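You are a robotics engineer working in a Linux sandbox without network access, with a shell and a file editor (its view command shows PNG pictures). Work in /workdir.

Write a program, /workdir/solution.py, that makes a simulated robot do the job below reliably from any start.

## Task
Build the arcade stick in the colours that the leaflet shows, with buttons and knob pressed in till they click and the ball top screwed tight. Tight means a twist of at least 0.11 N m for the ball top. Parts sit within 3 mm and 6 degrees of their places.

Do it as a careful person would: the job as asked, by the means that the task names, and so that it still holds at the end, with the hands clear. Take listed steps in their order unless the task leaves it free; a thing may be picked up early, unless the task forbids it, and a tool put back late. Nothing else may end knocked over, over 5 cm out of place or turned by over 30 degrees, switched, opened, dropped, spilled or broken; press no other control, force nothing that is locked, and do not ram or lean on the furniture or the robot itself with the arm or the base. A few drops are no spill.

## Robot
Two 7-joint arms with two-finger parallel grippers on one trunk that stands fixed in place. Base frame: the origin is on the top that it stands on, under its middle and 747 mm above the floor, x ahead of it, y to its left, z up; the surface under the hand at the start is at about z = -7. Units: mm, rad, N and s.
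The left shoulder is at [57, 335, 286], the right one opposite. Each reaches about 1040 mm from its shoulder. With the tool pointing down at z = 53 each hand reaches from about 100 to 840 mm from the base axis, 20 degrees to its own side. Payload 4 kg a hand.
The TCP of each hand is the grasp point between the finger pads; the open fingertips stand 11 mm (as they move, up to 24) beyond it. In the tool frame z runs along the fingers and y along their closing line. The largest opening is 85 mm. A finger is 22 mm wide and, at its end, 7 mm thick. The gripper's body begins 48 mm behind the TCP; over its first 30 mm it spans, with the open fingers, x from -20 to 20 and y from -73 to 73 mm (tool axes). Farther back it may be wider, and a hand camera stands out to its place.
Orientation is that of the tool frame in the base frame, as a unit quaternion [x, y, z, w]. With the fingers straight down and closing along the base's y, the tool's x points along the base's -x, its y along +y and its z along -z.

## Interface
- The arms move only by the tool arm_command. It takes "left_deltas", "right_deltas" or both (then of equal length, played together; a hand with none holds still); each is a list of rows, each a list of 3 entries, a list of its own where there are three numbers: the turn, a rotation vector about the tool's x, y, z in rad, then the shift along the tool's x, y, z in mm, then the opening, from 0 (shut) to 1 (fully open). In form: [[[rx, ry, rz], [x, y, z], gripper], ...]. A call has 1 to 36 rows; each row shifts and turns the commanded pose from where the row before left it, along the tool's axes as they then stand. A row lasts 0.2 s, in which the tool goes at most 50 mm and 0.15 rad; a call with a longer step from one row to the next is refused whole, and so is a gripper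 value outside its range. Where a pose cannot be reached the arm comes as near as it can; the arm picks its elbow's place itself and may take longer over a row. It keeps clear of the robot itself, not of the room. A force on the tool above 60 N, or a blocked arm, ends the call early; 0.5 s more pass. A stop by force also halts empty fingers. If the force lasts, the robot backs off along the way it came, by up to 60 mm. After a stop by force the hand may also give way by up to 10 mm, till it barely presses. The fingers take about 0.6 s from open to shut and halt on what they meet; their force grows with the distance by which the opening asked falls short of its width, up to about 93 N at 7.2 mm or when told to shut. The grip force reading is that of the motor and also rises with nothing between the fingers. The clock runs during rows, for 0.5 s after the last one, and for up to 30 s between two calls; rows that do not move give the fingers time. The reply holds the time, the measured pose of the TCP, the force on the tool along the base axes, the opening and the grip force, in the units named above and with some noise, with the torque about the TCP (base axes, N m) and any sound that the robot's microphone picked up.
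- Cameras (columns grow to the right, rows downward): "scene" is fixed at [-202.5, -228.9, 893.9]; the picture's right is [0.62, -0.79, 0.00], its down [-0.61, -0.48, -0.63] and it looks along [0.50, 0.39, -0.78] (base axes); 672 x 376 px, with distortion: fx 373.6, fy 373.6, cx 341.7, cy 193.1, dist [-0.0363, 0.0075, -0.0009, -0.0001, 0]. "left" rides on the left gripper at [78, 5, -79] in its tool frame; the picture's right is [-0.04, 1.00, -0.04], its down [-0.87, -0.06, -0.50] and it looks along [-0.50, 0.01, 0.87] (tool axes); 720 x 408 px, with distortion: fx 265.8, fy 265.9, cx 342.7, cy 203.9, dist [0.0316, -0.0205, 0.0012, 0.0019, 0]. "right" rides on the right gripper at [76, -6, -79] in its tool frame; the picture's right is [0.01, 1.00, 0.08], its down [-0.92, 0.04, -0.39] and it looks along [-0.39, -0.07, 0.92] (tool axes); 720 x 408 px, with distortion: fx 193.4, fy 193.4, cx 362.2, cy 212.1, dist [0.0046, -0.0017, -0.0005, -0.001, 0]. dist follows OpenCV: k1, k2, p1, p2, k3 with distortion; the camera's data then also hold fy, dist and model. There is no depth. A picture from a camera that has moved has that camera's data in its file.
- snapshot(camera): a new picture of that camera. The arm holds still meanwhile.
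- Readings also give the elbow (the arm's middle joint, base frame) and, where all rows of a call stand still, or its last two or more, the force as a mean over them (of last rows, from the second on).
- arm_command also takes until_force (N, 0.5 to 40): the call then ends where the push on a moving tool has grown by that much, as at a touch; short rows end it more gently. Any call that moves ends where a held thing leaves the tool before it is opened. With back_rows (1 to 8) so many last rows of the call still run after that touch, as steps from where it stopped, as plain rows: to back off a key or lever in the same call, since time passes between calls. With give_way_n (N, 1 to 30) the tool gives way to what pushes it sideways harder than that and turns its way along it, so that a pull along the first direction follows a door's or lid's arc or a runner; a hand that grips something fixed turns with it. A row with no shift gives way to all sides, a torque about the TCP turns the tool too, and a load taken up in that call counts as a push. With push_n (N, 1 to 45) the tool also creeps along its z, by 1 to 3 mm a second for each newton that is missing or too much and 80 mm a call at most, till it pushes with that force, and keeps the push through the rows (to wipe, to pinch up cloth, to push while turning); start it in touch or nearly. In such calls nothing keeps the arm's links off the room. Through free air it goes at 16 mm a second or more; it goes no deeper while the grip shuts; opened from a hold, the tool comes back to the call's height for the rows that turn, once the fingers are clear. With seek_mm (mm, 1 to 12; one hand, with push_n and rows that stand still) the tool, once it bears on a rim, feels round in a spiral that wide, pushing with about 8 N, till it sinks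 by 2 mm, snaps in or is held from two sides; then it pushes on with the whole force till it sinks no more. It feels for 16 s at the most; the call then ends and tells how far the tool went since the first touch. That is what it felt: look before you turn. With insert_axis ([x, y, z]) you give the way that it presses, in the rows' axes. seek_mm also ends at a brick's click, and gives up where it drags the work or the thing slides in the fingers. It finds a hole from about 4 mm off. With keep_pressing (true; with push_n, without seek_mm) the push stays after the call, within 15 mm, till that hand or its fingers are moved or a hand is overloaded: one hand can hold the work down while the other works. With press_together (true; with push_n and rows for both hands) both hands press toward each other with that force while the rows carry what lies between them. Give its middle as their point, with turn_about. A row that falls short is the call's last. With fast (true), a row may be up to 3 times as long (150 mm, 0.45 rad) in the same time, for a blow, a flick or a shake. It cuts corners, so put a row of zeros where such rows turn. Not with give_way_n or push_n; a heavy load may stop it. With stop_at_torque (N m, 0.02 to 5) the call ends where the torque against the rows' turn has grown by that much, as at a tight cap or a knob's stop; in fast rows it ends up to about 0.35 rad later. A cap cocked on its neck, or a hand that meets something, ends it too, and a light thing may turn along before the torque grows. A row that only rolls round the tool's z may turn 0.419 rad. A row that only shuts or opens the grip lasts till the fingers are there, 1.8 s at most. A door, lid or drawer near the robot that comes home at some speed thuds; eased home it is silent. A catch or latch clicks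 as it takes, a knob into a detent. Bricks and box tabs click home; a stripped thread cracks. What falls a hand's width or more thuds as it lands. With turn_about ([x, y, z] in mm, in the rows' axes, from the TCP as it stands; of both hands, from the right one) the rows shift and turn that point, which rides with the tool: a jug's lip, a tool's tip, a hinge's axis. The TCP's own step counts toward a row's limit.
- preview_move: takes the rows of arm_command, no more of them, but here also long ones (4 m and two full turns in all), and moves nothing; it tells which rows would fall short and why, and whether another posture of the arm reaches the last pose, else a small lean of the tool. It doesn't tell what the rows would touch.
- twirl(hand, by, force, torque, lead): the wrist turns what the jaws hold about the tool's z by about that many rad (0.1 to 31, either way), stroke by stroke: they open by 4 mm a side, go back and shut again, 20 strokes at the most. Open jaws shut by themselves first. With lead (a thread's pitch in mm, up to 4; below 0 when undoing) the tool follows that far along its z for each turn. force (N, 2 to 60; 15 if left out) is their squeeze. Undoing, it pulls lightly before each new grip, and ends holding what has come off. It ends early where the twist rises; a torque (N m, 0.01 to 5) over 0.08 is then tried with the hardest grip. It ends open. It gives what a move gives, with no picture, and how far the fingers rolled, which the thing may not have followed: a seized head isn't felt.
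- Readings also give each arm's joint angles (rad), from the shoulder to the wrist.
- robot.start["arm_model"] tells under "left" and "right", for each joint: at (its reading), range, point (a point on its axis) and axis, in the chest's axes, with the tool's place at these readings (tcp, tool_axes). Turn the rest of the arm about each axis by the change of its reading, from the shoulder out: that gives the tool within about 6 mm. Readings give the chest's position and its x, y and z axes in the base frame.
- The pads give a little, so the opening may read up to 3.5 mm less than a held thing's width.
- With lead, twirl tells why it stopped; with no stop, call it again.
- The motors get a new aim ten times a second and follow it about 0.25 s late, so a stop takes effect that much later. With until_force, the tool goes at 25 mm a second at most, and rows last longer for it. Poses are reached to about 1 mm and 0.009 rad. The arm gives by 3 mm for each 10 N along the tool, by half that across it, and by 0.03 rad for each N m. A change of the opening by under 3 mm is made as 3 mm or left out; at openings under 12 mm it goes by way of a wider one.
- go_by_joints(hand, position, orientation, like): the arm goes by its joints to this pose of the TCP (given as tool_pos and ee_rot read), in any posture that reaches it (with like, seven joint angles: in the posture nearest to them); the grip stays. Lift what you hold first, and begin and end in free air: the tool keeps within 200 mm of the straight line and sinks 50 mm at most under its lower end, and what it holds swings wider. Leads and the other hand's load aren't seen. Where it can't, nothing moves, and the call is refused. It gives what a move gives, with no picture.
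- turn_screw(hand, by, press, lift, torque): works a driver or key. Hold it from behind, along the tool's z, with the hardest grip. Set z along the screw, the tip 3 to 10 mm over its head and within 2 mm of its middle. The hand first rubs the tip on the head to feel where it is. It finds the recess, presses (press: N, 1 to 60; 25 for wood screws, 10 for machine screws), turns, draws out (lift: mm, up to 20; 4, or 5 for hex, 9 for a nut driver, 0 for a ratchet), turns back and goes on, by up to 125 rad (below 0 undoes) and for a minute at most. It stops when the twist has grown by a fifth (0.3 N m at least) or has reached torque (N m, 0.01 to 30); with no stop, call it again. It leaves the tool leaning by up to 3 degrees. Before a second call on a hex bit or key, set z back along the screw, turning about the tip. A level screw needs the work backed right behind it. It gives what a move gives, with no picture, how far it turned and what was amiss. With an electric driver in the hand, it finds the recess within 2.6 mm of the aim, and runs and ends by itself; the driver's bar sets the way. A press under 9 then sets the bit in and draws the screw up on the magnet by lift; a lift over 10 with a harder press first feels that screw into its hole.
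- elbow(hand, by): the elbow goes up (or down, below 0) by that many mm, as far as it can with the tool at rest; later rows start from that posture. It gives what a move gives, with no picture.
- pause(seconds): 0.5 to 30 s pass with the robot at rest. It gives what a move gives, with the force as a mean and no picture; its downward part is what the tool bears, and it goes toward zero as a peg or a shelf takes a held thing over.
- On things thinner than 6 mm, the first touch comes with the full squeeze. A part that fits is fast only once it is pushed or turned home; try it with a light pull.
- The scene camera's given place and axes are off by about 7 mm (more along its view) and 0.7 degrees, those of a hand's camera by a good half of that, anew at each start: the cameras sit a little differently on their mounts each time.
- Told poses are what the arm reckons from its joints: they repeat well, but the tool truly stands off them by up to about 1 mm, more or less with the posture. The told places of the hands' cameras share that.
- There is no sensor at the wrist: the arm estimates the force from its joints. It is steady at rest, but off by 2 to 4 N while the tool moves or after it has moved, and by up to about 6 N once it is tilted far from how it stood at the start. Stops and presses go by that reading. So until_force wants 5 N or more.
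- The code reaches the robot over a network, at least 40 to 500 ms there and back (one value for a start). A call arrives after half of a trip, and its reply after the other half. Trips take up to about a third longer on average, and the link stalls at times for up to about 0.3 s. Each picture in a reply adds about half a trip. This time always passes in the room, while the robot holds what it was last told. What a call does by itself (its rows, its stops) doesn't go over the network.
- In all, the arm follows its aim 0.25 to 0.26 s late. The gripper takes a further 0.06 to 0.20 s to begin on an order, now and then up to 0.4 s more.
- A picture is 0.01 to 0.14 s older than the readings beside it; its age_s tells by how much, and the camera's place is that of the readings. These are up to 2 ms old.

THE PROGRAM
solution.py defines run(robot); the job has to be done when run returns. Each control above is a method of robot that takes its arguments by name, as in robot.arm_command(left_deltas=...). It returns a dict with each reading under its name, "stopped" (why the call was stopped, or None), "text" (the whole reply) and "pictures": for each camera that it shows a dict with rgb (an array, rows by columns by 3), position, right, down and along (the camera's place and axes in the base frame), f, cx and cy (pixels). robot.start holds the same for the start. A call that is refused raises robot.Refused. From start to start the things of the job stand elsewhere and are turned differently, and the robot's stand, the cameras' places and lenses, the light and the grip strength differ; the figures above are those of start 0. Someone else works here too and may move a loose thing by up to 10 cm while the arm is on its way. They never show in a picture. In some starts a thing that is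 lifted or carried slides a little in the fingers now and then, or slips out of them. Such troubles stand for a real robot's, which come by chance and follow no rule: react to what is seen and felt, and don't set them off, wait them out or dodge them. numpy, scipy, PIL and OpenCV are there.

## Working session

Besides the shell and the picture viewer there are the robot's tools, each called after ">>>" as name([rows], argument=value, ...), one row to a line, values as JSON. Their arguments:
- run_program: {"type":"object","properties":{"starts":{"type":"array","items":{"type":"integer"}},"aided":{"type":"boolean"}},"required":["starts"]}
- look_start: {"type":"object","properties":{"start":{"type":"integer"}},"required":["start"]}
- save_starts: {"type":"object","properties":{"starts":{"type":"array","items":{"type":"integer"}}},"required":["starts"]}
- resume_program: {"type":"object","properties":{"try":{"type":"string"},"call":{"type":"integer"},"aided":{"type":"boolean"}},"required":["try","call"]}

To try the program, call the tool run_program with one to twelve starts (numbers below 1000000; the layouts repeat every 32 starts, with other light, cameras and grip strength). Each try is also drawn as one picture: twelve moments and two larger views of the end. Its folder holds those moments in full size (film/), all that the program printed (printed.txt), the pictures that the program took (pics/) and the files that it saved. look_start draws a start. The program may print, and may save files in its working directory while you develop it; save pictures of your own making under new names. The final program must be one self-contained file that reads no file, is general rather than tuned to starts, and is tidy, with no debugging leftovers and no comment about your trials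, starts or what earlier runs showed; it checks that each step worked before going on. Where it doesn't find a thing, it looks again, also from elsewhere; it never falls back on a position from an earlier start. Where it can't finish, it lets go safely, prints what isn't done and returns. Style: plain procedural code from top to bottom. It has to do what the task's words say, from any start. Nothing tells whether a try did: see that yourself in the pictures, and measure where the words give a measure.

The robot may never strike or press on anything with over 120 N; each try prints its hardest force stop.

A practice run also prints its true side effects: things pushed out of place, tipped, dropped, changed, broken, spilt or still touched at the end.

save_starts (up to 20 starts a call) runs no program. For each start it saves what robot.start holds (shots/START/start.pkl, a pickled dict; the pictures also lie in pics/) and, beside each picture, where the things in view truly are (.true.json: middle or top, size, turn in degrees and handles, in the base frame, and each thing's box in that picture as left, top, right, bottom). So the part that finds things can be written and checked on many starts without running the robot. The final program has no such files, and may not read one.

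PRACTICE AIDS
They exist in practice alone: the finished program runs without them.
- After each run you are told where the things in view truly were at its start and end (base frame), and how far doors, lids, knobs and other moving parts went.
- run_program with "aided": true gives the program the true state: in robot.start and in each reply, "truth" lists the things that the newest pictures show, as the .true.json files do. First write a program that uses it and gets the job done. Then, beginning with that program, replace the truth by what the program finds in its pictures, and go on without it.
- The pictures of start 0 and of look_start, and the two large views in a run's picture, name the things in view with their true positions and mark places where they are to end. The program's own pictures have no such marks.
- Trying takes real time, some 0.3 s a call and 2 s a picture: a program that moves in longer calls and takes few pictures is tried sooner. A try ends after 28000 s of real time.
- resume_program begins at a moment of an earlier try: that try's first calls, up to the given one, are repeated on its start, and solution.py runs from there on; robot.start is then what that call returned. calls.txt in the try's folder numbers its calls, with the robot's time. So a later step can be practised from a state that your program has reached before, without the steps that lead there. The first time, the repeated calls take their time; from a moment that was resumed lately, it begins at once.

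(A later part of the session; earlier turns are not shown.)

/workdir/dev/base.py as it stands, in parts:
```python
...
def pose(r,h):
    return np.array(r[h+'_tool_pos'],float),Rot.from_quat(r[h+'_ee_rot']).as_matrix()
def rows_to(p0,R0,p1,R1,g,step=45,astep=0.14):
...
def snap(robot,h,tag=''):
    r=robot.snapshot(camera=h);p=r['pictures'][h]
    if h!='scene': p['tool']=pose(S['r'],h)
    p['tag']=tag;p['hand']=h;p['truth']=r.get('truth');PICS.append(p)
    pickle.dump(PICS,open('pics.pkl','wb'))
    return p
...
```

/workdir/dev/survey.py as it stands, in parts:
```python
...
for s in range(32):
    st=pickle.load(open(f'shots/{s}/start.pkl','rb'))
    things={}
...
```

View /workdir/dev/a.png

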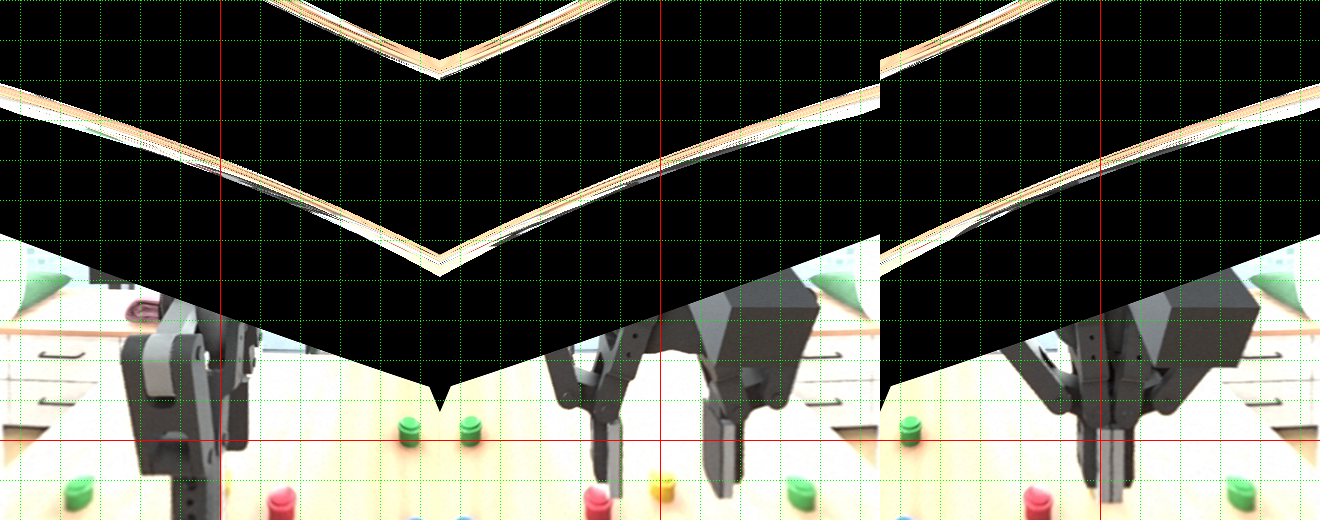

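View /workdir/dev/b.png

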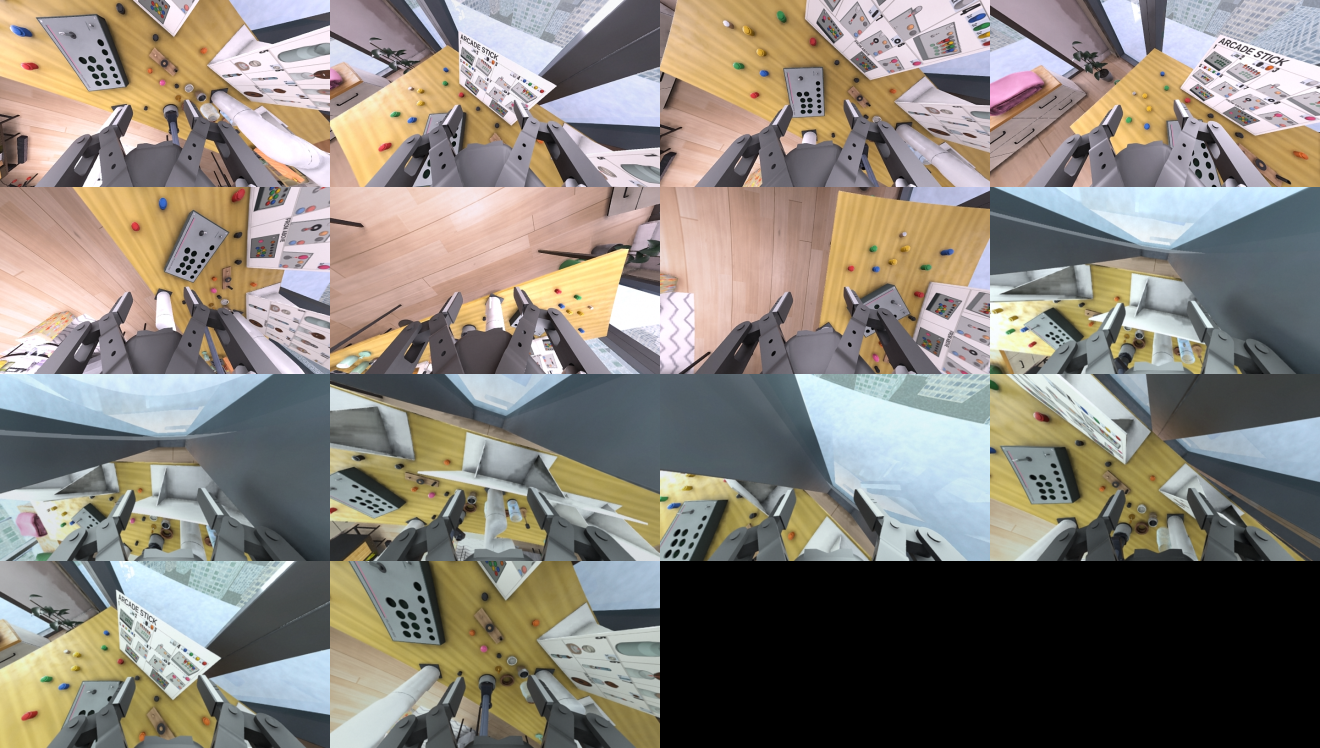

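```bash
mkdir -p /workdir/src; cd /workdir
cat > src/10_kit.py <<'E'
"""Builds the arcade stick as its leaflet shows it.

Lengths are in mm, angles in rad, and places in the base frame unless a name says otherwise.
The kit's measures are nominal: its true scale is measured on the case.
"""
import cv2
import numpy as np
from scipy.optimize import least_squares, minimize
from scipy.spatial.transform import Rotation

HANDS = ("left", "right")
UP = np.array([0.0, 0.0, 1.0])

# The case in its own frame: from the middle of the panel, x to the player's right, y away from the player.
CASE_HALF = np.array([145.5, 98.0])
CASE_HEIGHT = 50.0
PANEL_THICKNESS = 2.4
HOLES = np.array([[-62.5 + 35 * i, 67] for i in range(6)]
                 + [[-4.5 + 37 * i, y - drop] for drop in (0, 39) for i, y in enumerate((1, 15, 15, 9))])
HOLE_RADII = np.array([12.0] * 6 + [14.9] * 8)
POST = np.array([-114.7, 67.0])
SHAFT = np.array([-92.5, -19.0])
POST_HEIGHT, SHAFT_HEIGHT, COLLAR_RADIUS = 13.0, 41.0, 11.0

# Every loose part is round. Its profile lists (radius, height) from the foot up.
PROFILES = {
    "large": [(14.3, 0), (14.5, 20), (16.5, 20), (16.5, 21.5), (15.5, 23), (12.5, 23), (12.5, 26.5), (6, 28)],
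    "small": [(11.3, 0), (11.5, 18), (13.5, 18), (13.5, 19.3), (12.5, 20.5), (9.5, 20.5), (9.5, 23.5), (5, 25)],
    "knob": [(11, 0), (11, 17), (10, 18)],
    "sleeve": [(6.7, 0), (6.7, 29)],
    "washer": [(19, 0), (19, 2)],
    "ball": [(17.5 * np.sin(a), 16 - 17.5 * np.cos(a)) for a in np.linspace(0.417, 3.1, 16)],
}
HUES = {"red": 356, "orange": 24, "yellow": 47, "green": 130, "blue": 215, "pink": 330}
SHAPES_BY_COLOUR = {"red": ["large"], "yellow": ["large"], "green": ["large"], "blue": ["large"], "orange": ["small"],
                    "pink": ["ball"], "black": ["small", "sleeve", "washer"], "grey": ["knob"]}
RACK_HEIGHT, WASHER_PERCH = 8.0, 20.0

# The leaflet, from the middle of its picture "from above": to the reader's right and up the board.
LEAFLET_LEAN = np.radians(25)
DRAWING_SCALE = 0.365
DRAWING_HEIGHT = 45.0
LEAFLET_SPAN = (-332.0, 118.0)
LEAFLET_LENGTH = 315.0


E
cat > src/20_geometry.py <<'E'
# ---------------------------------------------------------------- geometry and pictures

def about_z(angle):
    c, s = np.cos(angle), np.sin(angle)
    return np.array([[c, -s, 0], [s, c, 0], [0, 0, 1]])


def about_y(angle):
    c, s = np.cos(angle), np.sin(angle)
    return np.array([[c, 0, s], [0, 1, 0], [-s, 0, c]])


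def wrap(angle):
    return (angle + np.pi) % (2 * np.pi) - np.pi


def length(vectors):
    return np.linalg.norm(vectors, axis=-1)


def unit(vectors):
    return vectors / (length(vectors)[..., None] + 1e-12)


def circle(count):
    angles = np.linspace(0, 2 * np.pi, count, endpoint=False)
    return np.c_[np.cos(angles), np.sin(angles)]


def grid(*ranges):
    """All combinations of the given coordinates; the last axis runs over the coordinates."""
    return np.stack(np.meshgrid(*ranges, indexing="ij"), axis=-1)


def tool_axes(heading, pitch=0.0):
    """The tool pointing down with its camera toward heading, the fingers then tipped that way by pitch."""
    return about_z(heading) @ np.diag([1.0, -1.0, -1.0]) @ about_y(pitch)


def tool_pose(readings, hand):
    return np.array(readings[hand + "_tool_pos"]), Rotation.from_quat(readings[hand + "_ee_rot"]).as_matrix()


def tip_reach(opening):
    """How far the fingertips stand beyond the TCP."""
    return min(24.0, np.sqrt(57.2 ** 2 - (opening / 2 - 4.9) ** 2) - 32)


def gripper_boxes(opening):
    """The fingers, their links and the gripper's body as (x range, y range, z range) in the tool frame."""
    half, tip = opening / 2, tip_reach(opening)
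    boxes = []
    for side in (-1, 1):
        boxes += [((-11, 11), (side * half, side * (half + 7.5)), (tip - 8, tip)),
                  ((-11, 11), (side * half, side * (half + 13)), (tip - 38, tip - 8)),
                  ((-19, 19), (side * (half - 4), side * (half + 32)), (-50, tip - 38))]
    return boxes + [((-20, 20), (-73, 73), (-90, -45)), ((-38, 38), (-42, 42), (-145, -58))]


def make_view(picture, readings, hand):
    """A picture with what is needed to measure in it; hand is None for the fixed camera."""
    rgb = picture["rgb"].astype(np.float32)
    smooth = cv2.GaussianBlur(rgb, (0, 0), 0.7)
    dx, dy = (cv2.Scharr(smooth, -1, *order) / 32 for order in ((1, 0), (0, 1)))
    view = {"hand": hand, "rgb": smooth, "pale": rgb.min(axis=2),
            "slopes": np.dstack([(dx * dx).sum(2), (dx * dy).sum(2), (dy * dy).sum(2)]),
            "focal": np.array([picture["f"], picture.get("fy", picture["f"])]),
            "middle": np.array([picture["cx"], picture["cy"]]), "dist": picture.get("dist", np.zeros(5)),
            "eye": np.array(picture["position"], float),
            "axes": np.array([picture["right"], picture["down"], picture["along"]], float),
            "clear": np.pad(np.ones((rgb.shape[0] - 4, rgb.shape[1] - 4), np.uint8), 2)}
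    view["told"] = (view["eye"], view["axes"])
    if hand:
        view["tool"] = tool_pose(readings, hand)
        for box in gripper_boxes(readings[hand + "_width"]):
            points = grid(*(np.linspace(*span, 5) for span in box))
            view["clear"] = blank_out(view, view["clear"], view["tool"][0] + points @ view["tool"][1].T)
    return view


def trimmed(view, trim):
    """The view with its camera shifted (mm) and turned (mrad) on its mount, in tool axes."""
    eye, axes = view["told"]
    tool = view["tool"][1]
    turn = Rotation.from_rotvec(tool @ trim[3:] / 1000).as_matrix()
    return dict(view, eye=eye + tool @ trim[:3], axes=axes @ turn.T)


def project(view, points):
    """The pixels of points; what lies outside the field of view lands far outside the picture."""
    local = (points - view["eye"]) @ view["axes"].T
    depth = np.maximum(local[..., 2], 1e-3)
    x, y = local[..., 0] / depth, local[..., 1] / depth
    shrink = np.minimum(1, 20 / (np.hypot(x, y) + 1e-9))
    x, y = x * shrink, y * shrink
    k1, k2, p1, p2, k3 = view["dist"]
    r2 = np.minimum(x * x + y * y, 2.6)
    bulge = 1 + r2 * (k1 + r2 * (k2 + r2 * k3))
    bent = np.stack([x * bulge + 2 * p1 * x * y + p2 * (r2 + 2 * x * x),
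                     y * bulge + 2 * p2 * x * y + p1 * (r2 + 2 * y * y)], axis=-1)
    return bent * view["focal"] + view["middle"]


def sample(image, pixels):
    """The image's values at an array of pixels, zero outside it."""
    spots = pixels.reshape(-1, pixels.shape[-2], 2).astype(np.float32)
    return cv2.remap(image, spots, None, cv2.INTER_LINEAR).reshape(pixels.shape[:-1] + image.shape[2:])


def in_sight(view, pixels):
    """Which pixels are neither hidden by the hand nor in the far corners of the lens."""
    return (sample(view["clear"], pixels) > 0) & (length((pixels - view["middle"]) / view["focal"]) < 1.45)


def blank_out(view, mask, points):
    """The mask without what a convex body through these points hides."""
    points = points.reshape(-1, 3)
    points = points[(points - view["eye"]) @ view["axes"][2] > 5]
    mask = mask.copy()
    if len(points) > 2:
        cv2.fillConvexPoly(mask, cv2.convexHull(project(view, points).round().astype(np.int32)), 0)
    return mask


def level_grid(view, height, step):
    """Points of a level plane around what the view looks at."""
    middle = view["eye"] + view["axes"][2] * 250
    offsets = np.arange(-520, 520, step)
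    return grid(middle[0] + offsets, middle[1] + offsets, [height])[:, :, 0]


def peaks(response, size, floor, count):
    """The indices of the highest local maxima."""
    spots = np.argwhere((response == cv2.dilate(response, np.ones((size, size), np.uint8))) & (response > floor))
    return tuple(spots[np.argsort(-response[tuple(spots.T)])[:count]].T)


def outward_normals(pixels):
    """The normals of closed outlines, whose points run along the last axis but one."""
    along = np.roll(pixels, 1, axis=-2) - np.roll(pixels, -1, axis=-2)
    normals = unit(along[..., ::-1] * [1, -1])
    away = pixels - pixels.mean(axis=-2, keepdims=True)
    return normals * np.sign((normals * away).sum(axis=(-1, -2), keepdims=True))


def nearest_edges(image, pixels, normals, reach):
    """The offset and strength of the best edge along each normal; in a grey image it has to brighten outward."""
    steps = np.arange(-reach - 1.5, reach + 1.51, 0.25)
    values = sample(image, pixels[:, None] + steps[:, None] * normals[:, None])
    rise = values[:, 4:] - values[:, :-4]
    rise = length(rise) if rise.ndim == 3 else rise
    steps = steps[2:-2]
    best = (rise * np.exp(-0.5 * (steps / (reach + 1)) ** 2)).argmax(axis=1)
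    strength = rise[np.arange(len(best)), best]
    weight = np.maximum(rise - 0.7 * strength[:, None], 1e-9) * (abs(steps - steps[best, None]) < 1.3)
    return (weight * steps).sum(axis=1) / weight.sum(axis=1), strength


E
cat > src/30_case.py <<'E'
# ---------------------------------------------------------------- seeing the case

def on_case(case, spots, heights=0.0):
    """Nominal places on the case in the base frame; case is (x, y, z of the panel, yaw, scale)."""
    spots = np.asarray(spots, float)
    local = np.concatenate([spots, np.broadcast_to(heights, spots.shape[:-1])[..., None]], axis=-1)
    return case[:3] + case[4] * local @ about_z(case[3]).T


def spot_case(view, height):
    """A rough pose of the case from the pattern of its holes or buttons, or None."""
    plane = level_grid(view, height, 2.0)
    pixels = project(view, plane)
    pale = np.log(sample(view["pale"], pixels) + 15)
    around = cv2.morphologyEx(pale, cv2.MORPH_CLOSE, cv2.getStructuringElement(cv2.MORPH_ELLIPSE, (23, 23)))
    dark = np.clip(around - pale, 0, 0.6) * in_sight(view, pixels)
    blobs = cv2.GaussianBlur(dark, (0, 0), 3.5) - cv2.GaussianBlur(dark, (0, 0), 6)
    found = plane[peaks(blobs, 11, 0.06, 70)] @ [1, 1j, 0]
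    model = np.vstack([HOLES, SHAFT]) @ [1, 1j]
    best_score, best = 7.5, None
    for a, b in ((0, 3), (2, 5), (6, 9), (10, 13), (1, 10), (4, 13)):
        factors = (found[None] - found[:, None]) / (model[b] - model[a])
        for i, j in np.argwhere((abs(factors) > 0.85) & (abs(factors) < 1.15)):
            origin = found[i] - factors[i, j] * model[a]
            misses = abs((origin + factors[i, j] * model)[:, None] - found).min(axis=1)
            score = np.exp(-(misses / 5) ** 2).sum()
            if score > best_score:
                best_score = score
                best = np.array([origin.real, origin.imag, height, np.angle(factors[i, j]), abs(factors[i, j])])
    return best


def panel_rings(case, eye, built):
    """The round edges on the panel as seen from eye, in the case's frame: spots and heights by ring and point."""
    rings = []
    for index, (hole, radius) in enumerate(zip(HOLES, HOLE_RADII)):
        rings.append((*hole, radius + 1.5, 0.5, 2.0) if index in built else (*hole, radius, 0, -PANEL_THICKNESS))
    rings.append((*SHAFT, 19, 0, 2) if "washer" in built else (*SHAFT, COLLAR_RADIUS, 0, 0))
    rings = np.array(rings)
    spots = rings[:, None, :2] + rings[:, None, 2:3] * circle(24)
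    eye_spot = ((eye - case[:3]) @ about_z(case[3]))[:2] / case[4]
    far = ((spots - eye_spot) * circle(24)).sum(axis=-1) > 0
    return spots, np.where(far, rings[:, 4:5], rings[:, 3:4])


def panel_edges(view, case, built, reach):
    """Matches between the panel's round edges and the picture: spots, heights, pixels and normals."""
    spots, heights = panel_rings(case, view["eye"], built)
    pixels = project(view, on_case(case, spots, heights))
    normals = outward_normals(pixels).reshape(-1, 2)
    pixels = pixels.reshape(-1, 2)
    pixels_per_mm = view["focal"][0] / length(case[:3] - view["eye"])
    offsets, strength = nearest_edges(view["pale"], pixels, normals, max(1.5, reach * pixels_per_mm))
    pixels = pixels + offsets[:, None] * normals
    good = (strength > 8) & in_sight(view, pixels + 3 * normals) & in_sight(view, pixels - 3 * normals)
    return spots.reshape(-1, 2)[good], heights.ravel()[good], pixels[good], normals[good]


def panel_misfit(view, case, edges):
    spots, heights, pixels, normals = edges
    return ((project(view, on_case(case, spots, heights)) - pixels) * normals).sum(axis=1)


def track_case(view, case, built, free=(0, 1, 3)):
    """The case's pose refined in one view, or None if the picture does not bear it out."""
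    change = np.eye(5)[list(free)] * [1, 1, 1, 0.01, 0.01]
    for reach in (6, 3, 1.5):
        edges = panel_edges(view, case, built, reach)
        if len(edges[0]) < 30:
            return None
        fit = least_squares(lambda x: np.r_[panel_misfit(view, case + x @ change, edges), 0.05 * x],
                            np.zeros(len(free)), loss="cauchy", f_scale=0.3 * reach)
        case = case + fit.x @ change
    expected = in_sight(view, project(view, on_case(case, *panel_rings(case, view["eye"], built)))).sum()
    return case if (abs(fit.fun) < 1.2).sum() > 0.5 * expected else None


def calibrate(views, case, trims, built, panel_height=None):
    """Fits the case's pose and scale and both cameras' trims to all views that show the case."""
    sightings = []
    for view in views:
        view = trimmed(view, trims[view["hand"]])
        seen = track_case(view, case, built, free=(0, 1, 2, 3))
        if seen is not None:
            sightings.append((view, panel_edges(view, seen, built, 1.5)))

    def misfit(x):
        trim, swell = dict(zip(HANDS, x[5:17].reshape(2, 6))), dict(zip(HANDS, x[17:]))
        errors = np.concatenate([[]] + [panel_misfit(trimmed(view, trim[view["hand"]]), x[:5], edges)
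                                        + swell[view["hand"]] for view, edges in sightings])
        felt = 0.0 if panel_height is None else 30 * (x[2] - panel_height)
        return np.r_[errors / (1 + (errors / 0.5) ** 2) ** 0.4, x[5:17] * np.tile([0.5] * 3 + [0.25] * 3, 2), felt]

    x = least_squares(misfit, np.r_[case, trims["left"], trims["right"], 0, 0], x_scale="jac").x
    return x[:5], dict(zip(HANDS, x[5:17].reshape(2, 6)))


E
cat > dev/load.py <<'E'
import glob,pickle,json,time,sys,os
os.chdir('/workdir')
for _f in sorted(glob.glob('/workdir/src/[0-9]*.py')): exec(compile(open(_f).read(),_f,'exec'))
np.set_printoptions(precision=2,suppress=True,linewidth=170)
def sheet(ims,k,name='/workdir/dev/a.png'):
    ims=[np.clip(i,0,255).astype(np.uint8) for i in ims]
    while len(ims)%k: ims.append(ims[0]*0)
    cv2.imwrite(name,np.vstack([np.hstack(ims[i:i+k]) for i in range(0,len(ims),k)])[:,:,::-1])
def label(im,t,y=12):
    im=np.ascontiguousarray(np.clip(im,0,255).astype(np.uint8));cv2.putText(im,str(t),(2,y),0,0.38,(0,0,0),3);cv2.putText(im,str(t),(2,y),0,0.38,(255,255,0),1);return im
def crop(v,c,half=35,n=200,pts=None):
    c=np.array(c,float);D=length(c-v['eye']);d=unit(c-v['eye']);r=unit(np.cross(d,UP));u=np.cross(r,d)
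    a,b=np.meshgrid(np.linspace(-half,half,n),np.linspace(half,-half,n))
    im=sample(v['rgb'],project(v,c+a[...,None]*r+b[...,None]*u)).astype(np.uint8)
    if pts is not None:
        for q in pts.reshape(-1,3)-v['eye']:
            x,y=round((n-1)/2*(1+q@r/(q@d)*D/half)),round((n-1)/2*(1-q@u/(q@d)*D/half))
            if 0<=x<n and 0<=y<n: im[y,x]=(0,255,255)
    return im
def old_view(p,w=85):
    h=p['hand'];t,R=p['tool']
    return make_view(p,{h+'_tool_pos':t,h+'_ee_rot':Rotation.from_matrix(R).as_quat(),h+'_width':w},h)
def start_views(s):
    st=pickle.load(open(f'shots/{s}/start.pkl','rb'))
    return [make_view(st['pictures'][h],st,h if h!='scene' else None) for h in ['left','right','scene']]
def truth(s):
    T={}
    for c in ['scene','left','right']:
        for t in json.load(open(f'shots/{s%32}/pics/000_{c}.true.json'))['things']: T[(t['name'],tuple(t['centre']))]=t
    return list(T.values())
E
python3 - <<'E'
exec(open('/workdir/dev/load.py').read())
for s in [0,2,9,12,15,25]:
    V=[old_view(p) for p in pickle.load(open(f'runs/009_start{s}/pics.pkl','rb')) if p['tag']=='survey']
    t=time.time();C=[spot_case(v,45) for v in V];t1=time.time()
    C=[None if c is None else track_case(v,c,[],(0,1,3,4)) for v,c in zip(V,C)]
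    T=truth(s)[0];print(s,T['centre'],T['size'],T['yaw'],T['foot_top_z'],''.join('-' if c is None else '+' if length(c[:2]-T['centre'][:2])<15 else 'X' for c in C))
    c=np.median([c for c in C if c is not None],0);tr={h:np.zeros(6) for h in HANDS};t2=time.time()
    for i in range(2): c,tr=calibrate(V,c,tr,[])
    print('  ',c[:3],np.degrees(c[3]).round(1),(c[4]*291).round(1),'table',(c[2]-50*c[4]).round(1),tr['left'],tr['right'],np.round([t1-t,t2-t1,time.time()-t2],1))
    pickle.dump((c,tr),open(f'dev/cal_{s}.pkl','wb'))
out=[]
for s in range(32):
    V=start_views(s);T=truth(s)[0];C=[spot_case(v,45) for v in V]
    out.append(str(s)+''.join('-' if c is None else '+' if length(c[:2]-T['centre'][:2])<35 else 'X' for c in C))
print(*out)
E
```

```text
0 [345.0, 179.0, 38.0] [291.0, 196.0, 91.0] -92.0 [-7.0, 84.0] +-+-+------+-+
   [344.22 180.56  43.84] -92.3 290.9 table -6.1 [-0.77  3.23 -3.36 -5.29 -0.04  2.62] [ 0.41 -2.99  1.7   1.62 -2.04  0.93] [0.8 0.1 0.7]
2 [218.0, -21.0, 44.0] [284.0, 192.0, 89.0] -175.0 [-1.0, 88.0] +----------+-+
   [217.75 -21.79  46.74] -175.5 284.5 table -2.1 [ 1.43  4.87 -1.7  -7.44  3.21 -9.26] [ 0.99 -2.28 -0.36 -2.24  0.99  3.13] [0.7 0.  0.5]
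9 [320.0, -151.0, 45.0] [300.0, 202.0, 94.0] -83.0 [-2.0, 92.0] +-+------+-+-+
   [ 321.72 -150.52   49.79] -83.2 299.6 table -1.7 [ 1.   -4.07 -2.18  2.07 -4.24 -1.14] [-1.93 -1.23  3.26  8.17  0.15 -0.93] [0.7 0.1 0.5]
12 [300.0, 12.0, 37.0] [282.0, 190.0, 88.0] -92.0 [-7.0, 81.0] +-+-+----X-+-+
   [299.81  12.21  40.7 ] -92.3 282.6 table -7.9 [  0.04   4.74   4.15  -5.94   0.77 -11.7 ] [ 1.78 -0.04 -6.1   0.99 -1.79  5.51] [0.8 0.1 0.5]
15 [343.0, 366.0, 37.0] [289.0, 195.0, 91.0] 87.0 [-8.0, 83.0] +-+-+--------+
   [343.41 368.14  40.97] 87.2 290.7 table -9.0 [-3.99  3.83  1.99 -0.05  0.45 -2.44] [-4.36 -0.41  3.26 -7.54  2.63 -5.7 ] [0.8 0.1 0.7]
25 [397.0, 302.0, 40.0] [283.0, 191.0, 89.0] 178.0 [-5.0, 84.0] +-+-+------+-+
   [398.59 302.96  41.75] 177.6 284.5 table -7.1 [ 3.64  4.72 -3.62 -1.43  1.   -0.1 ] [-0.1   0.81  4.54 -3.78  2.95  0.67] [0.7 0.1 0.7]
0-++ 1++- 2--+ 3+-+ 4+-+ 5++- 6+++ 7+++ 8+++ 9+++ 10+++ 11++- 12-++ 13+++ 14--+ 15+++ 16-++ 17-++ 18+-+ 19+-- 20--+ 21++- 22+-- 23-++ 24-++ 25++- 26+++ 27+-+ 28-+- 29--- 30+-- 31-+-
```

```bash
cd /workdir; cat > src/40_leaflet.py <<'E'
# ---------------------------------------------------------------- seeing the leaflet

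def on_leaflet(leaflet, spots):
    """Places on the leaflet in the base frame; leaflet is (x, y, z of the drawing, the heading of its reader)."""
    leaflet = np.asarray(leaflet)[..., None, :]
    c, s = np.cos(leaflet[..., 3]), np.sin(leaflet[..., 3])
    right, back, up = spots[:, 0], spots[:, 1] * np.sin(LEAFLET_LEAN), spots[:, 1] * np.cos(LEAFLET_LEAN)
    return leaflet[..., :3] + np.stack([c * back + s * right, s * back - c * right, up + 0 * c], axis=-1)


def drawing_pattern(step, blur):
    """Spots in and around the drawing "from above", and how pale each is whatever the buttons' colours."""
    spots = grid(np.arange(-102, 102.1, step), np.arange(-42, 42.1, step)).reshape(-1, 2)
    discs = np.vstack([HOLES, SHAFT]) * DRAWING_SCALE
    radii = (np.r_[HOLE_RADII, 16] + 1.5) * DRAWING_SCALE
    off_panel = (abs(spots) - CASE_HALF * DRAWING_SCALE).max(axis=1)
    off_discs = (length(spots[:, None] - discs) - radii).min(axis=1)
    return spots, np.tanh(off_panel / blur) + 0.6 * np.tanh(off_discs / blur)


def drawing_match(view, leaflet, pattern):
    """The correlation of the picture with the drawing, for one pose of the leaflet or an array of poses."""
    spots, paleness = pattern
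    pixels = project(view, on_leaflet(leaflet, spots))
    seen = in_sight(view, pixels)
    share = seen.mean(axis=-1, keepdims=True) + 1e-9
    a, b = ((values - (values * seen).mean(axis=-1, keepdims=True) / share) * seen
            for values in (np.sqrt(sample(view["pale"], pixels)), paleness))
    correlation = (a * b).mean(axis=-1) / np.sqrt(((a * a).mean(axis=-1) + 0.1) * (b * b).mean(axis=-1) + 1e-9)
    return correlation * np.minimum(1, share[..., 0] / 0.8)


def refine_leaflet(views, leaflet, blur):
    """The pose near the given one that matches all the views best, and its match."""
    pattern = drawing_pattern(max(blur, 2), blur)
    steps = np.array([5, 5, 3, 0.1])

    def cost(x):
        return 2e-3 * x[2] ** 2 - np.mean([drawing_match(view, leaflet + x * steps, pattern) for view in views])

    fit = minimize(cost, np.zeros(4), method="Nelder-Mead",
                   options={"initial_simplex": np.vstack([np.zeros(4), np.eye(4)]), "xatol": 0.1, "fatol": 1e-3})
    return leaflet + fit.x * steps, -fit.fun


def spot_leaflet(view, table):
    """The likeliest pose of the leaflet in one view, and its match."""
    pattern = drawing_pattern(17, 8)
    poses = grid(np.arange(250, 850, 12), np.arange(-650, 650, 16), [table + DRAWING_HEIGHT],
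                 np.radians(np.arange(-60, 61, 20)))[:, :, 0]
    toward = unit(poses[..., :2] - view["eye"][:2])
    facing = toward[..., 0] * np.cos(poses[..., 3]) + toward[..., 1] * np.sin(poses[..., 3]) > 0
    usable = facing & in_sight(view, project(view, poses[..., :3]))
    matches = np.zeros(usable.shape, np.float32)
    if usable.any():
        matches[usable] = drawing_match(view, poses[usable], pattern)
    fits = [refine_leaflet([view], poses[i, j, matches[i, j].argmax()], 4)
            for i, j in zip(*peaks(matches.max(axis=2), 5, 0.4, 12))]
    fits = [refine_leaflet([view], pose, 2) for pose, _ in sorted(fits, key=lambda fit: -fit[1])[:3]]
    return max(fits, key=lambda fit: fit[1], default=(None, 0.0))


E
python3 - <<'E'
exec(open('/workdir/dev/load.py').read())
ims=[];L={}
for s in range(32):
    V=start_views(s);t=time.time();F=[spot_leaflet(v,-5) for v in V]
    i=np.argmax([f[1] for f in F]);L[s]=F[i][0]
    print(s,*['%.2f %s'%(m,None if l is None else np.r_[l[:3],np.degrees(l[3])].round().astype(int)) for l,m in F],round(time.time()-t,1))
    g=grid(np.arange(280,-70,-2.5),np.arange(-350,145,3))[...,::-1]
    ims.append(label(sample(V[i]['rgb'],project(V[i],on_leaflet(F[i][0],g.reshape(-1,2)).reshape(g.shape[:2]+(3,)))),s))
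sheet(ims,8);pickle.dump(L,open('dev/leaf.pkl','wb'))
E
```

```text
0 0.80 [577 231  40 -11] 0.96 [547  29  43  -5] 0.96 [550  28  42  -5] 1.4
1 0.91 [ 480 -287   41   -6] 0.93 [ 478 -286   41   -8] 0.75 [ 644 -499   39    4] 1.5
2 0.95 [ 529 -154   43   -3] 0.94 [ 532 -142   39   -4] 0.94 [ 530 -144   42   -4] 1.3
3 0.94 [ 551 -103   43   -6] 0.94 [ 557 -107   45   -8] 0.96 [550 -97  42  -8] 1.4
4 0.92 [529 -95  30   3] 0.78 [ 737 -369   41    1] 0.79 [ 534 -109   31    2] 1.4
5 0.88 [ 550 -171   38    2] 0.94 [ 550 -165   33    0] 0.93 [ 542 -169   36   -1] 1.3
6 0.85 [ 575 -290   48    3] 0.88 [ 571 -284   47    4] 0.89 [ 564 -296   40    2] 1.6
7 0.81 [416 456  40 109] 0.93 [ 537 -133   46    2] 0.80 [540  89  42   0] 1.2
8 0.90 [ 556 -137   33    5] 0.92 [ 558 -133   27    2] 0.90 [ 565 -132   35    3] 1.3
9 0.91 [ 531 -100   46    4] 0.95 [ 536 -108   48    7] 0.89 [ 542 -121   44    6] 1.4
10 0.95 [ 540 -130   45    3] 0.94 [ 543 -140   44    3] 0.95 [ 541 -145   43    3] 1.3
11 0.95 [549  47  40   4] 0.93 [545  49  39   4] 0.96 [558  29  40   5] 1.4
12 0.83 [505 -21  37  -1] 0.83 [517 186  37  -6] 0.81 [505 -10  40  -3] 1.4
13 0.94 [533  42  30   4] 0.91 [528  57  27   3] 0.90 [526  39  36   2] 1.4
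14 0.93 [ 506 -124   28   -1] 0.92 [ 505 -111   30   -3] 0.90 [ 507 -127   34   -2] 1.5
15 0.95 [557 249  34  -5] 0.96 [561 255  36  -8] 0.83 [579 455  38 -11] 1.2
16 0.93 [ 565 -203   30    1] 0.88 [ 569 -194   32   -3] 0.89 [ 562 -186   32   -1] 1.3
17 0.84 [496 157  35   6] 0.94 [502 164  32   5] 0.91 [497 166  36   4] 1.3
18 0.96 [ 552 -120   42    6] 0.95 [ 560 -127   40    5] 0.96 [ 574 -128   42    6] 1.2
19 0.94 [501  35  46   5] 0.93 [502  24  47   4] 0.93 [513   7  44   3] 1.4
20 0.95 [ 524 -187   47   -1] 0.94 [ 516 -179   49   -2] 0.87 [ 511 -171   39   -1] 1.3
21 0.89 [495 -47  39   3] 0.87 [498 -39  42   2] 0.85 [500 -42  39   4] 1.5
22 0.93 [ 559 -146   32    2] 0.93 [ 564 -135   29   -1] 0.90 [ 544 -154   35   -2] 1.4
23 0.84 [550  63  38  -9] 0.96 [ 527 -144   41   -4] 0.80 [770 533  38   3] 1.3
24 0.89 [ 577 -204   34    7] 0.88 [ 575 -208   34    6] 0.88 [ 561 -172   38   11] 1.5
25 0.68 [386 415  40  57] 0.92 [538   3  50 -41] 0.93 [542   6  43 -43] 1.2
26 0.95 [540  76  41   8] 0.95 [537  78  38   7] 0.94 [530  78  35   7] 1.4
27 0.94 [ 491 -251   47   -2] 0.90 [ 492 -254   46    0] 0.95 [ 514 -241   44   -1] 1.4
28 0.81 [564 122  38  -4] 0.90 [561 -55  30  -1] 0.94 [551 -32  37   0] 1.2
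29 0.92 [514 -38  42  -1] 0.96 [521 -40  39  -1] 0.79 [530 180  42  -5] 1.4
30 0.95 [ 500 -341   43   -3] 0.95 [ 500 -350   41   -6] 0.95 [ 491 -356   40   -6] 1.3
31 0.90 [ 513 -109   45    1] 0.92 [ 505 -109   47    4] 0.80 [474 105  38   2] 1.4
```

View /workdir/dev/a.png

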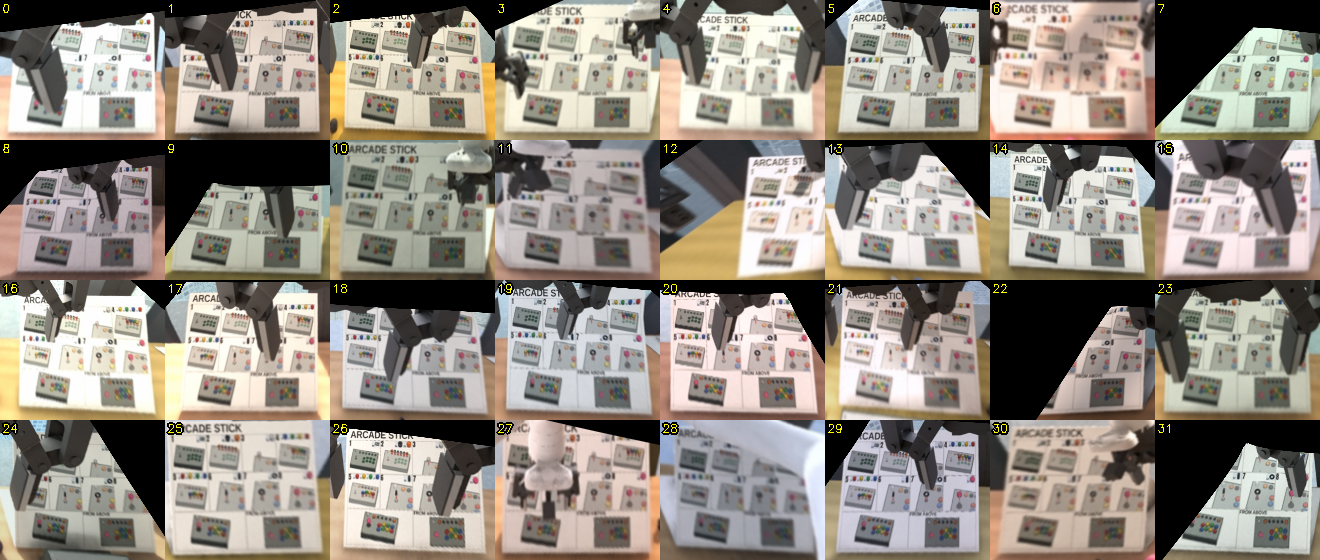

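```bash
cd /workdir; python3 - <<'E'
import re
s=open('src/10_kit.py').read()
s=s[:s.index('# The leaflet,')]+'''# The leaflet, from its lower edge under the drawing "from above": to the reader's right and up the board.
LEAFLET_LEAN = np.radians(27)
LEAFLET_SPAN = (-332.0, 118.0)
DRAWING_MIDDLE = np.array([0.0, 50.0])
DRAWING_SCALE = 0.365


'''
open('src/10_kit.py','w').write(s)
E
cat > src/40_leaflet.py <<'E'
# ---------------------------------------------------------------- seeing the leaflet

def on_leaflet(leaflet, spots):
    """Nominal places on the leaflet in the base frame; leaflet is (x, y, z of the table, reader's heading, scale)."""
    leaflet = np.asarray(leaflet)[..., None, :]
    c, s = np.cos(leaflet[..., 3]), np.sin(leaflet[..., 3])
    right, back, up = spots[:, 0], spots[:, 1] * np.sin(LEAFLET_LEAN), spots[:, 1] * np.cos(LEAFLET_LEAN)
    return leaflet[..., :3] + leaflet[..., 4:] * np.stack([c * back + s * right, s * back - c * right, up + 0 * c], -1)


def drawing_pattern(step, blur):
    """Spots in and around the drawing "from above", and how pale and how colourful each is whatever the hues."""
    spots = grid(np.arange(-102, 102.1, step), np.arange(-42, 42.1, step)).reshape(-1, 2)
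    discs = np.vstack([HOLES, SHAFT]) * DRAWING_SCALE
    off_discs = length(spots[:, None] - discs) - (np.r_[HOLE_RADII, 16] + 1.5) * DRAWING_SCALE
    off_panel = (abs(spots) - CASE_HALF * DRAWING_SCALE).max(axis=1)
    pale = np.tanh(off_panel / blur) + 0.6 * np.tanh(off_discs.min(axis=1) / blur)
    return spots + DRAWING_MIDDLE, pale, -np.tanh(off_discs[:, 6:].min(axis=1) / blur)


def correlation(first, second, seen):
    """The correlation along the last axis over what is seen, marked down where much is hidden."""
    share = seen.mean(axis=-1, keepdims=True) + 1e-9
    a, b = ((values - (values * seen).mean(axis=-1, keepdims=True) / share) * seen for values in (first, second))
    spread = np.sqrt(((a * a).mean(axis=-1) + 1e-4) * ((b * b).mean(axis=-1) + 1e-4))
    return (a * b).mean(axis=-1) / spread * np.minimum(1, share[..., 0] / 0.8)


def drawing_match(view, leaflet, pattern):
    """How well the picture shows the drawing, for one pose of the leaflet or an array of poses."""
    spots, pale, colourful = pattern
    pixels = project(view, on_leaflet(leaflet, spots))
    seen = in_sight(view, pixels)
    rgb = np.log(sample(view["rgb"], pixels) + 30)
    tint = rgb - rgb.mean(axis=-1, keepdims=True)
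    tint = length(tint - np.median(tint, axis=-2, keepdims=True))
    return (correlation(rgb.min(axis=-1), pale, seen) + correlation(tint, colourful, seen)) / 2


def refine_leaflet(views, leaflet, blur):
    """The pose near the given one that matches all the views best, and its match."""
    pattern = drawing_pattern(blur + 1, blur)
    steps = np.eye(5)[[0, 1, 3, 4]] * [5, 5, 0, 0.1, 0.05]

    def cost(x):
        pose = leaflet + x @ steps
        return (pose[4] - 1) ** 2 - np.mean([drawing_match(view, pose, pattern) for view in views])

    fit = minimize(cost, np.zeros(4), method="Nelder-Mead",
                   options={"initial_simplex": np.vstack([np.zeros(4), np.eye(4)]), "xatol": 0.1, "fatol": 1e-3})
    return leaflet + fit.x @ steps, -fit.fun


def spot_leaflet(view, table):
    """The likeliest pose of the leaflet in one view, and its match."""
    poses = grid(np.arange(250, 850, 12), np.arange(-650, 650, 16), [table], np.radians(np.arange(-60, 61, 20)), [1])
    poses = poses[:, :, 0, :, 0]
    toward = poses[..., :2] - view["eye"][:2]
    facing = toward[..., 0] * np.cos(poses[..., 3]) + toward[..., 1] * np.sin(poses[..., 3]) > 0
    usable = facing & in_sight(view, project(view, on_leaflet(poses, DRAWING_MIDDLE[None])[..., 0, :]))
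    matches = np.zeros(usable.shape, np.float32)
    if usable.any():
        matches[usable] = drawing_match(view, poses[usable], drawing_pattern(14, 8))
    fits = [refine_leaflet([view], poses[i, j, matches[i, j].argmax()], 4)
            for i, j in zip(*peaks(matches.max(axis=2), 5, 0.3, 12))]
    fits = [refine_leaflet([view], pose, 2) for pose, _ in sorted(fits, key=lambda fit: -fit[1])[:3]]
    return max(fits, key=lambda fit: fit[1], default=(None, 0.0))


E
python3 - <<'E'
exec(open('/workdir/dev/load.py').read())
L={}
for s in range(32):
    V=start_views(s);t=time.time();F=[spot_leaflet(v,-5) for v in V]
    i=np.argmax([f[1] for f in F]);L[s]=F[i][0]
    print(s,*['%.2f%s %d %.2f|'%(m,'' if length(l[:2]-L[s][:2])<50 else 'X',np.degrees(l[3]),l[4]) for l,m in F if l is not None],end='   ' if s%2==0 else '\n')
pickle.dump(L,open('dev/leaf.pkl','wb'))
im=np.full((520,900,3),255,np.uint8)
for s in range(32):
    l=L[s];f=lambda p:(np.array(p[:2])-l[:2])@about_z(l[3])[:2,:2]
    px=lambda p:(int(520-f(p)[1]*.6),int(90-f(p)[0]*.6))
    for t in truth(s): cv2.circle(im,px(t['centre']),5 if 'case' in t['name'] else 2,(255,0,0) if 'case' in t['name'] else (0,160,0) if 'washer' in t['name'] else (0,0,0),-1)
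    for y in (330,-330): cv2.circle(im,px([60,y]),5,(0,0,255),1)
cv2.line(im,(520-199,90),(520+71,90),(255,0,255),2)
for k in range(-8,9): cv2.line(im,(520+k*60,0),(520+k*60,6),(0,0,0));cv2.line(im,(0,90+k*60),(6,90+k*60),(0,0,0))
sheet([im],1)
for s in [0,2,9,12,15,25]:
    c,tr=pickle.load(open(f'dev/cal_{s}.pkl','rb'))
    V=[trimmed(old_view(p),tr[p['hand']]) for p in pickle.load(open(f'runs/009_start{s}/pics.pkl','rb')) if p['tag']=='survey']+[trimmed(v,tr[v['hand']]) for v in start_views(s)[:2]]
    l=L[s].copy();l[2]=c[2]-50*c[4]
    V=[v for v in V if refine_leaflet([v],l,3)[1]>.75];o=[]
    for lean in [22,25,28,31,34]:
        LEAFLET_LEAN=np.radians(lean);o.append([refine_leaflet(V,l+[0,0,dz,0,0],1.5)[1].round(3) for dz in(-3,0,3)])
    print(s,len(V),np.array(o).ravel()*100)
E
```

```text
0 0.66X -8 0.99| 0.93 -4 1.01| 0.93 -5 1.02|   1 0.91 -6 1.00| 0.92 -7 0.98| 0.69X -8 1.01|
2 0.93 -3 0.98| 0.93 -3 0.98| 0.94 -4 0.98|   3 0.92 -7 0.99| 0.93 -8 1.01| 0.94 -7 1.00|
4 0.89 2 0.92| 0.66 0 0.95| 0.86 1 0.92|   5 0.83 1 0.98| 0.93 0 0.95| 0.89 1 0.95|
6 0.79 3 1.04| 0.87 3 1.03| 0.79 2 1.02|   7 0.67X -1 1.06| 0.92 2 1.01| 0.70X 1 1.04|
8 0.91 3 0.91| 0.92 2 0.90| 0.90 2 0.91|   9 0.77 4 1.04| 0.93 6 1.04| 0.91 6 1.03|
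10 0.91 2 1.00| 0.93 2 1.00| 0.93 3 1.01|   11 0.90 3 0.97| 0.93 3 0.95| 0.88 3 0.99|
12 0.82 -2 0.95| 0.80 -3 0.92| 0.77 -3 0.94|   13 0.91 2 0.92| 0.92 2 0.91| 0.92 2 0.91|
14 0.91 -2 0.91| 0.92 -3 0.91| 0.91 -2 0.91|   15 0.93 -6 0.95| 0.92 -6 0.96| 0.74X -10 0.94|
16 0.88 0 0.91| 0.92 0 0.89| 0.91 0 0.91|   17 0.83 5 0.93| 0.92 5 0.94| 0.92 5 0.93|
18 0.93 5 0.99| 0.93 4 0.97| 0.93 5 0.99|   19 0.92 4 1.00| 0.93 3 1.02| 0.92 4 1.04|
20 0.92 -1 1.02| 0.92 -2 1.03| 0.85 -1 0.99|   21 0.86 1 0.97| 0.88 0 0.99| 0.82 1 0.96|
22 0.92 1 0.91| 0.93 1 0.91| 0.89 0 0.91|   23 0.72X -7 0.99| 0.93 -4 1.00| 0.56X -62 1.00|
24 0.89 6 0.94| 0.89 5 0.95| 0.87 5 0.92|   25 0.58X 66 1.00| 0.92 -42 1.06| 0.91 -41 1.04|
26 0.93 7 0.98| 0.93 7 0.97| 0.93 7 0.95|   27 0.92 -1 1.02| 0.91 -1 1.03| 0.92 0 1.03|
28 0.70X -4 0.95| 0.92 -2 0.93| 0.88 -1 0.94|   29 0.91 0 0.99| 0.93 -1 0.97| 0.72X -3 1.03|
30 0.93 -3 0.99| 0.93 -4 0.99| 0.92 -5 1.00|   31 0.92 2 1.05| 0.93 2 1.04| 0.73X 3 0.99|
0 9 [78.4 77.9 75.8 82.1 82.5 80.8 83.5 85.4 84.9 81.5 85.1 86.6 76.7 81.4 84.7]
2 6 [78.4 77.7 74.7 82.  82.  79.4 83.6 85.  83.6 81.8 85.  85.6 76.8 81.1 83.7]
9 6 [79.5 78.1 74.6 82.7 82.1 79.1 83.8 85.  83.1 82.2 84.9 84.9 78.1 81.9 83.6]
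12 5 [73.4 73.8 73.1 75.1 76.  75.7 75.3 77.  77.5 74.  76.3 77.6 71.4 73.6 76.1]
15 6 [80.8 81.4 80.2 82.  83.4 82.9 81.8 84.2 84.7 79.8 83.1 85.  76.  80.3 83.3]
25 6 [82.2 84.  84.2 83.  85.6 86.7 82.2 85.6 87.8 79.9 83.9 87.  76.4 80.9 84.5]
```

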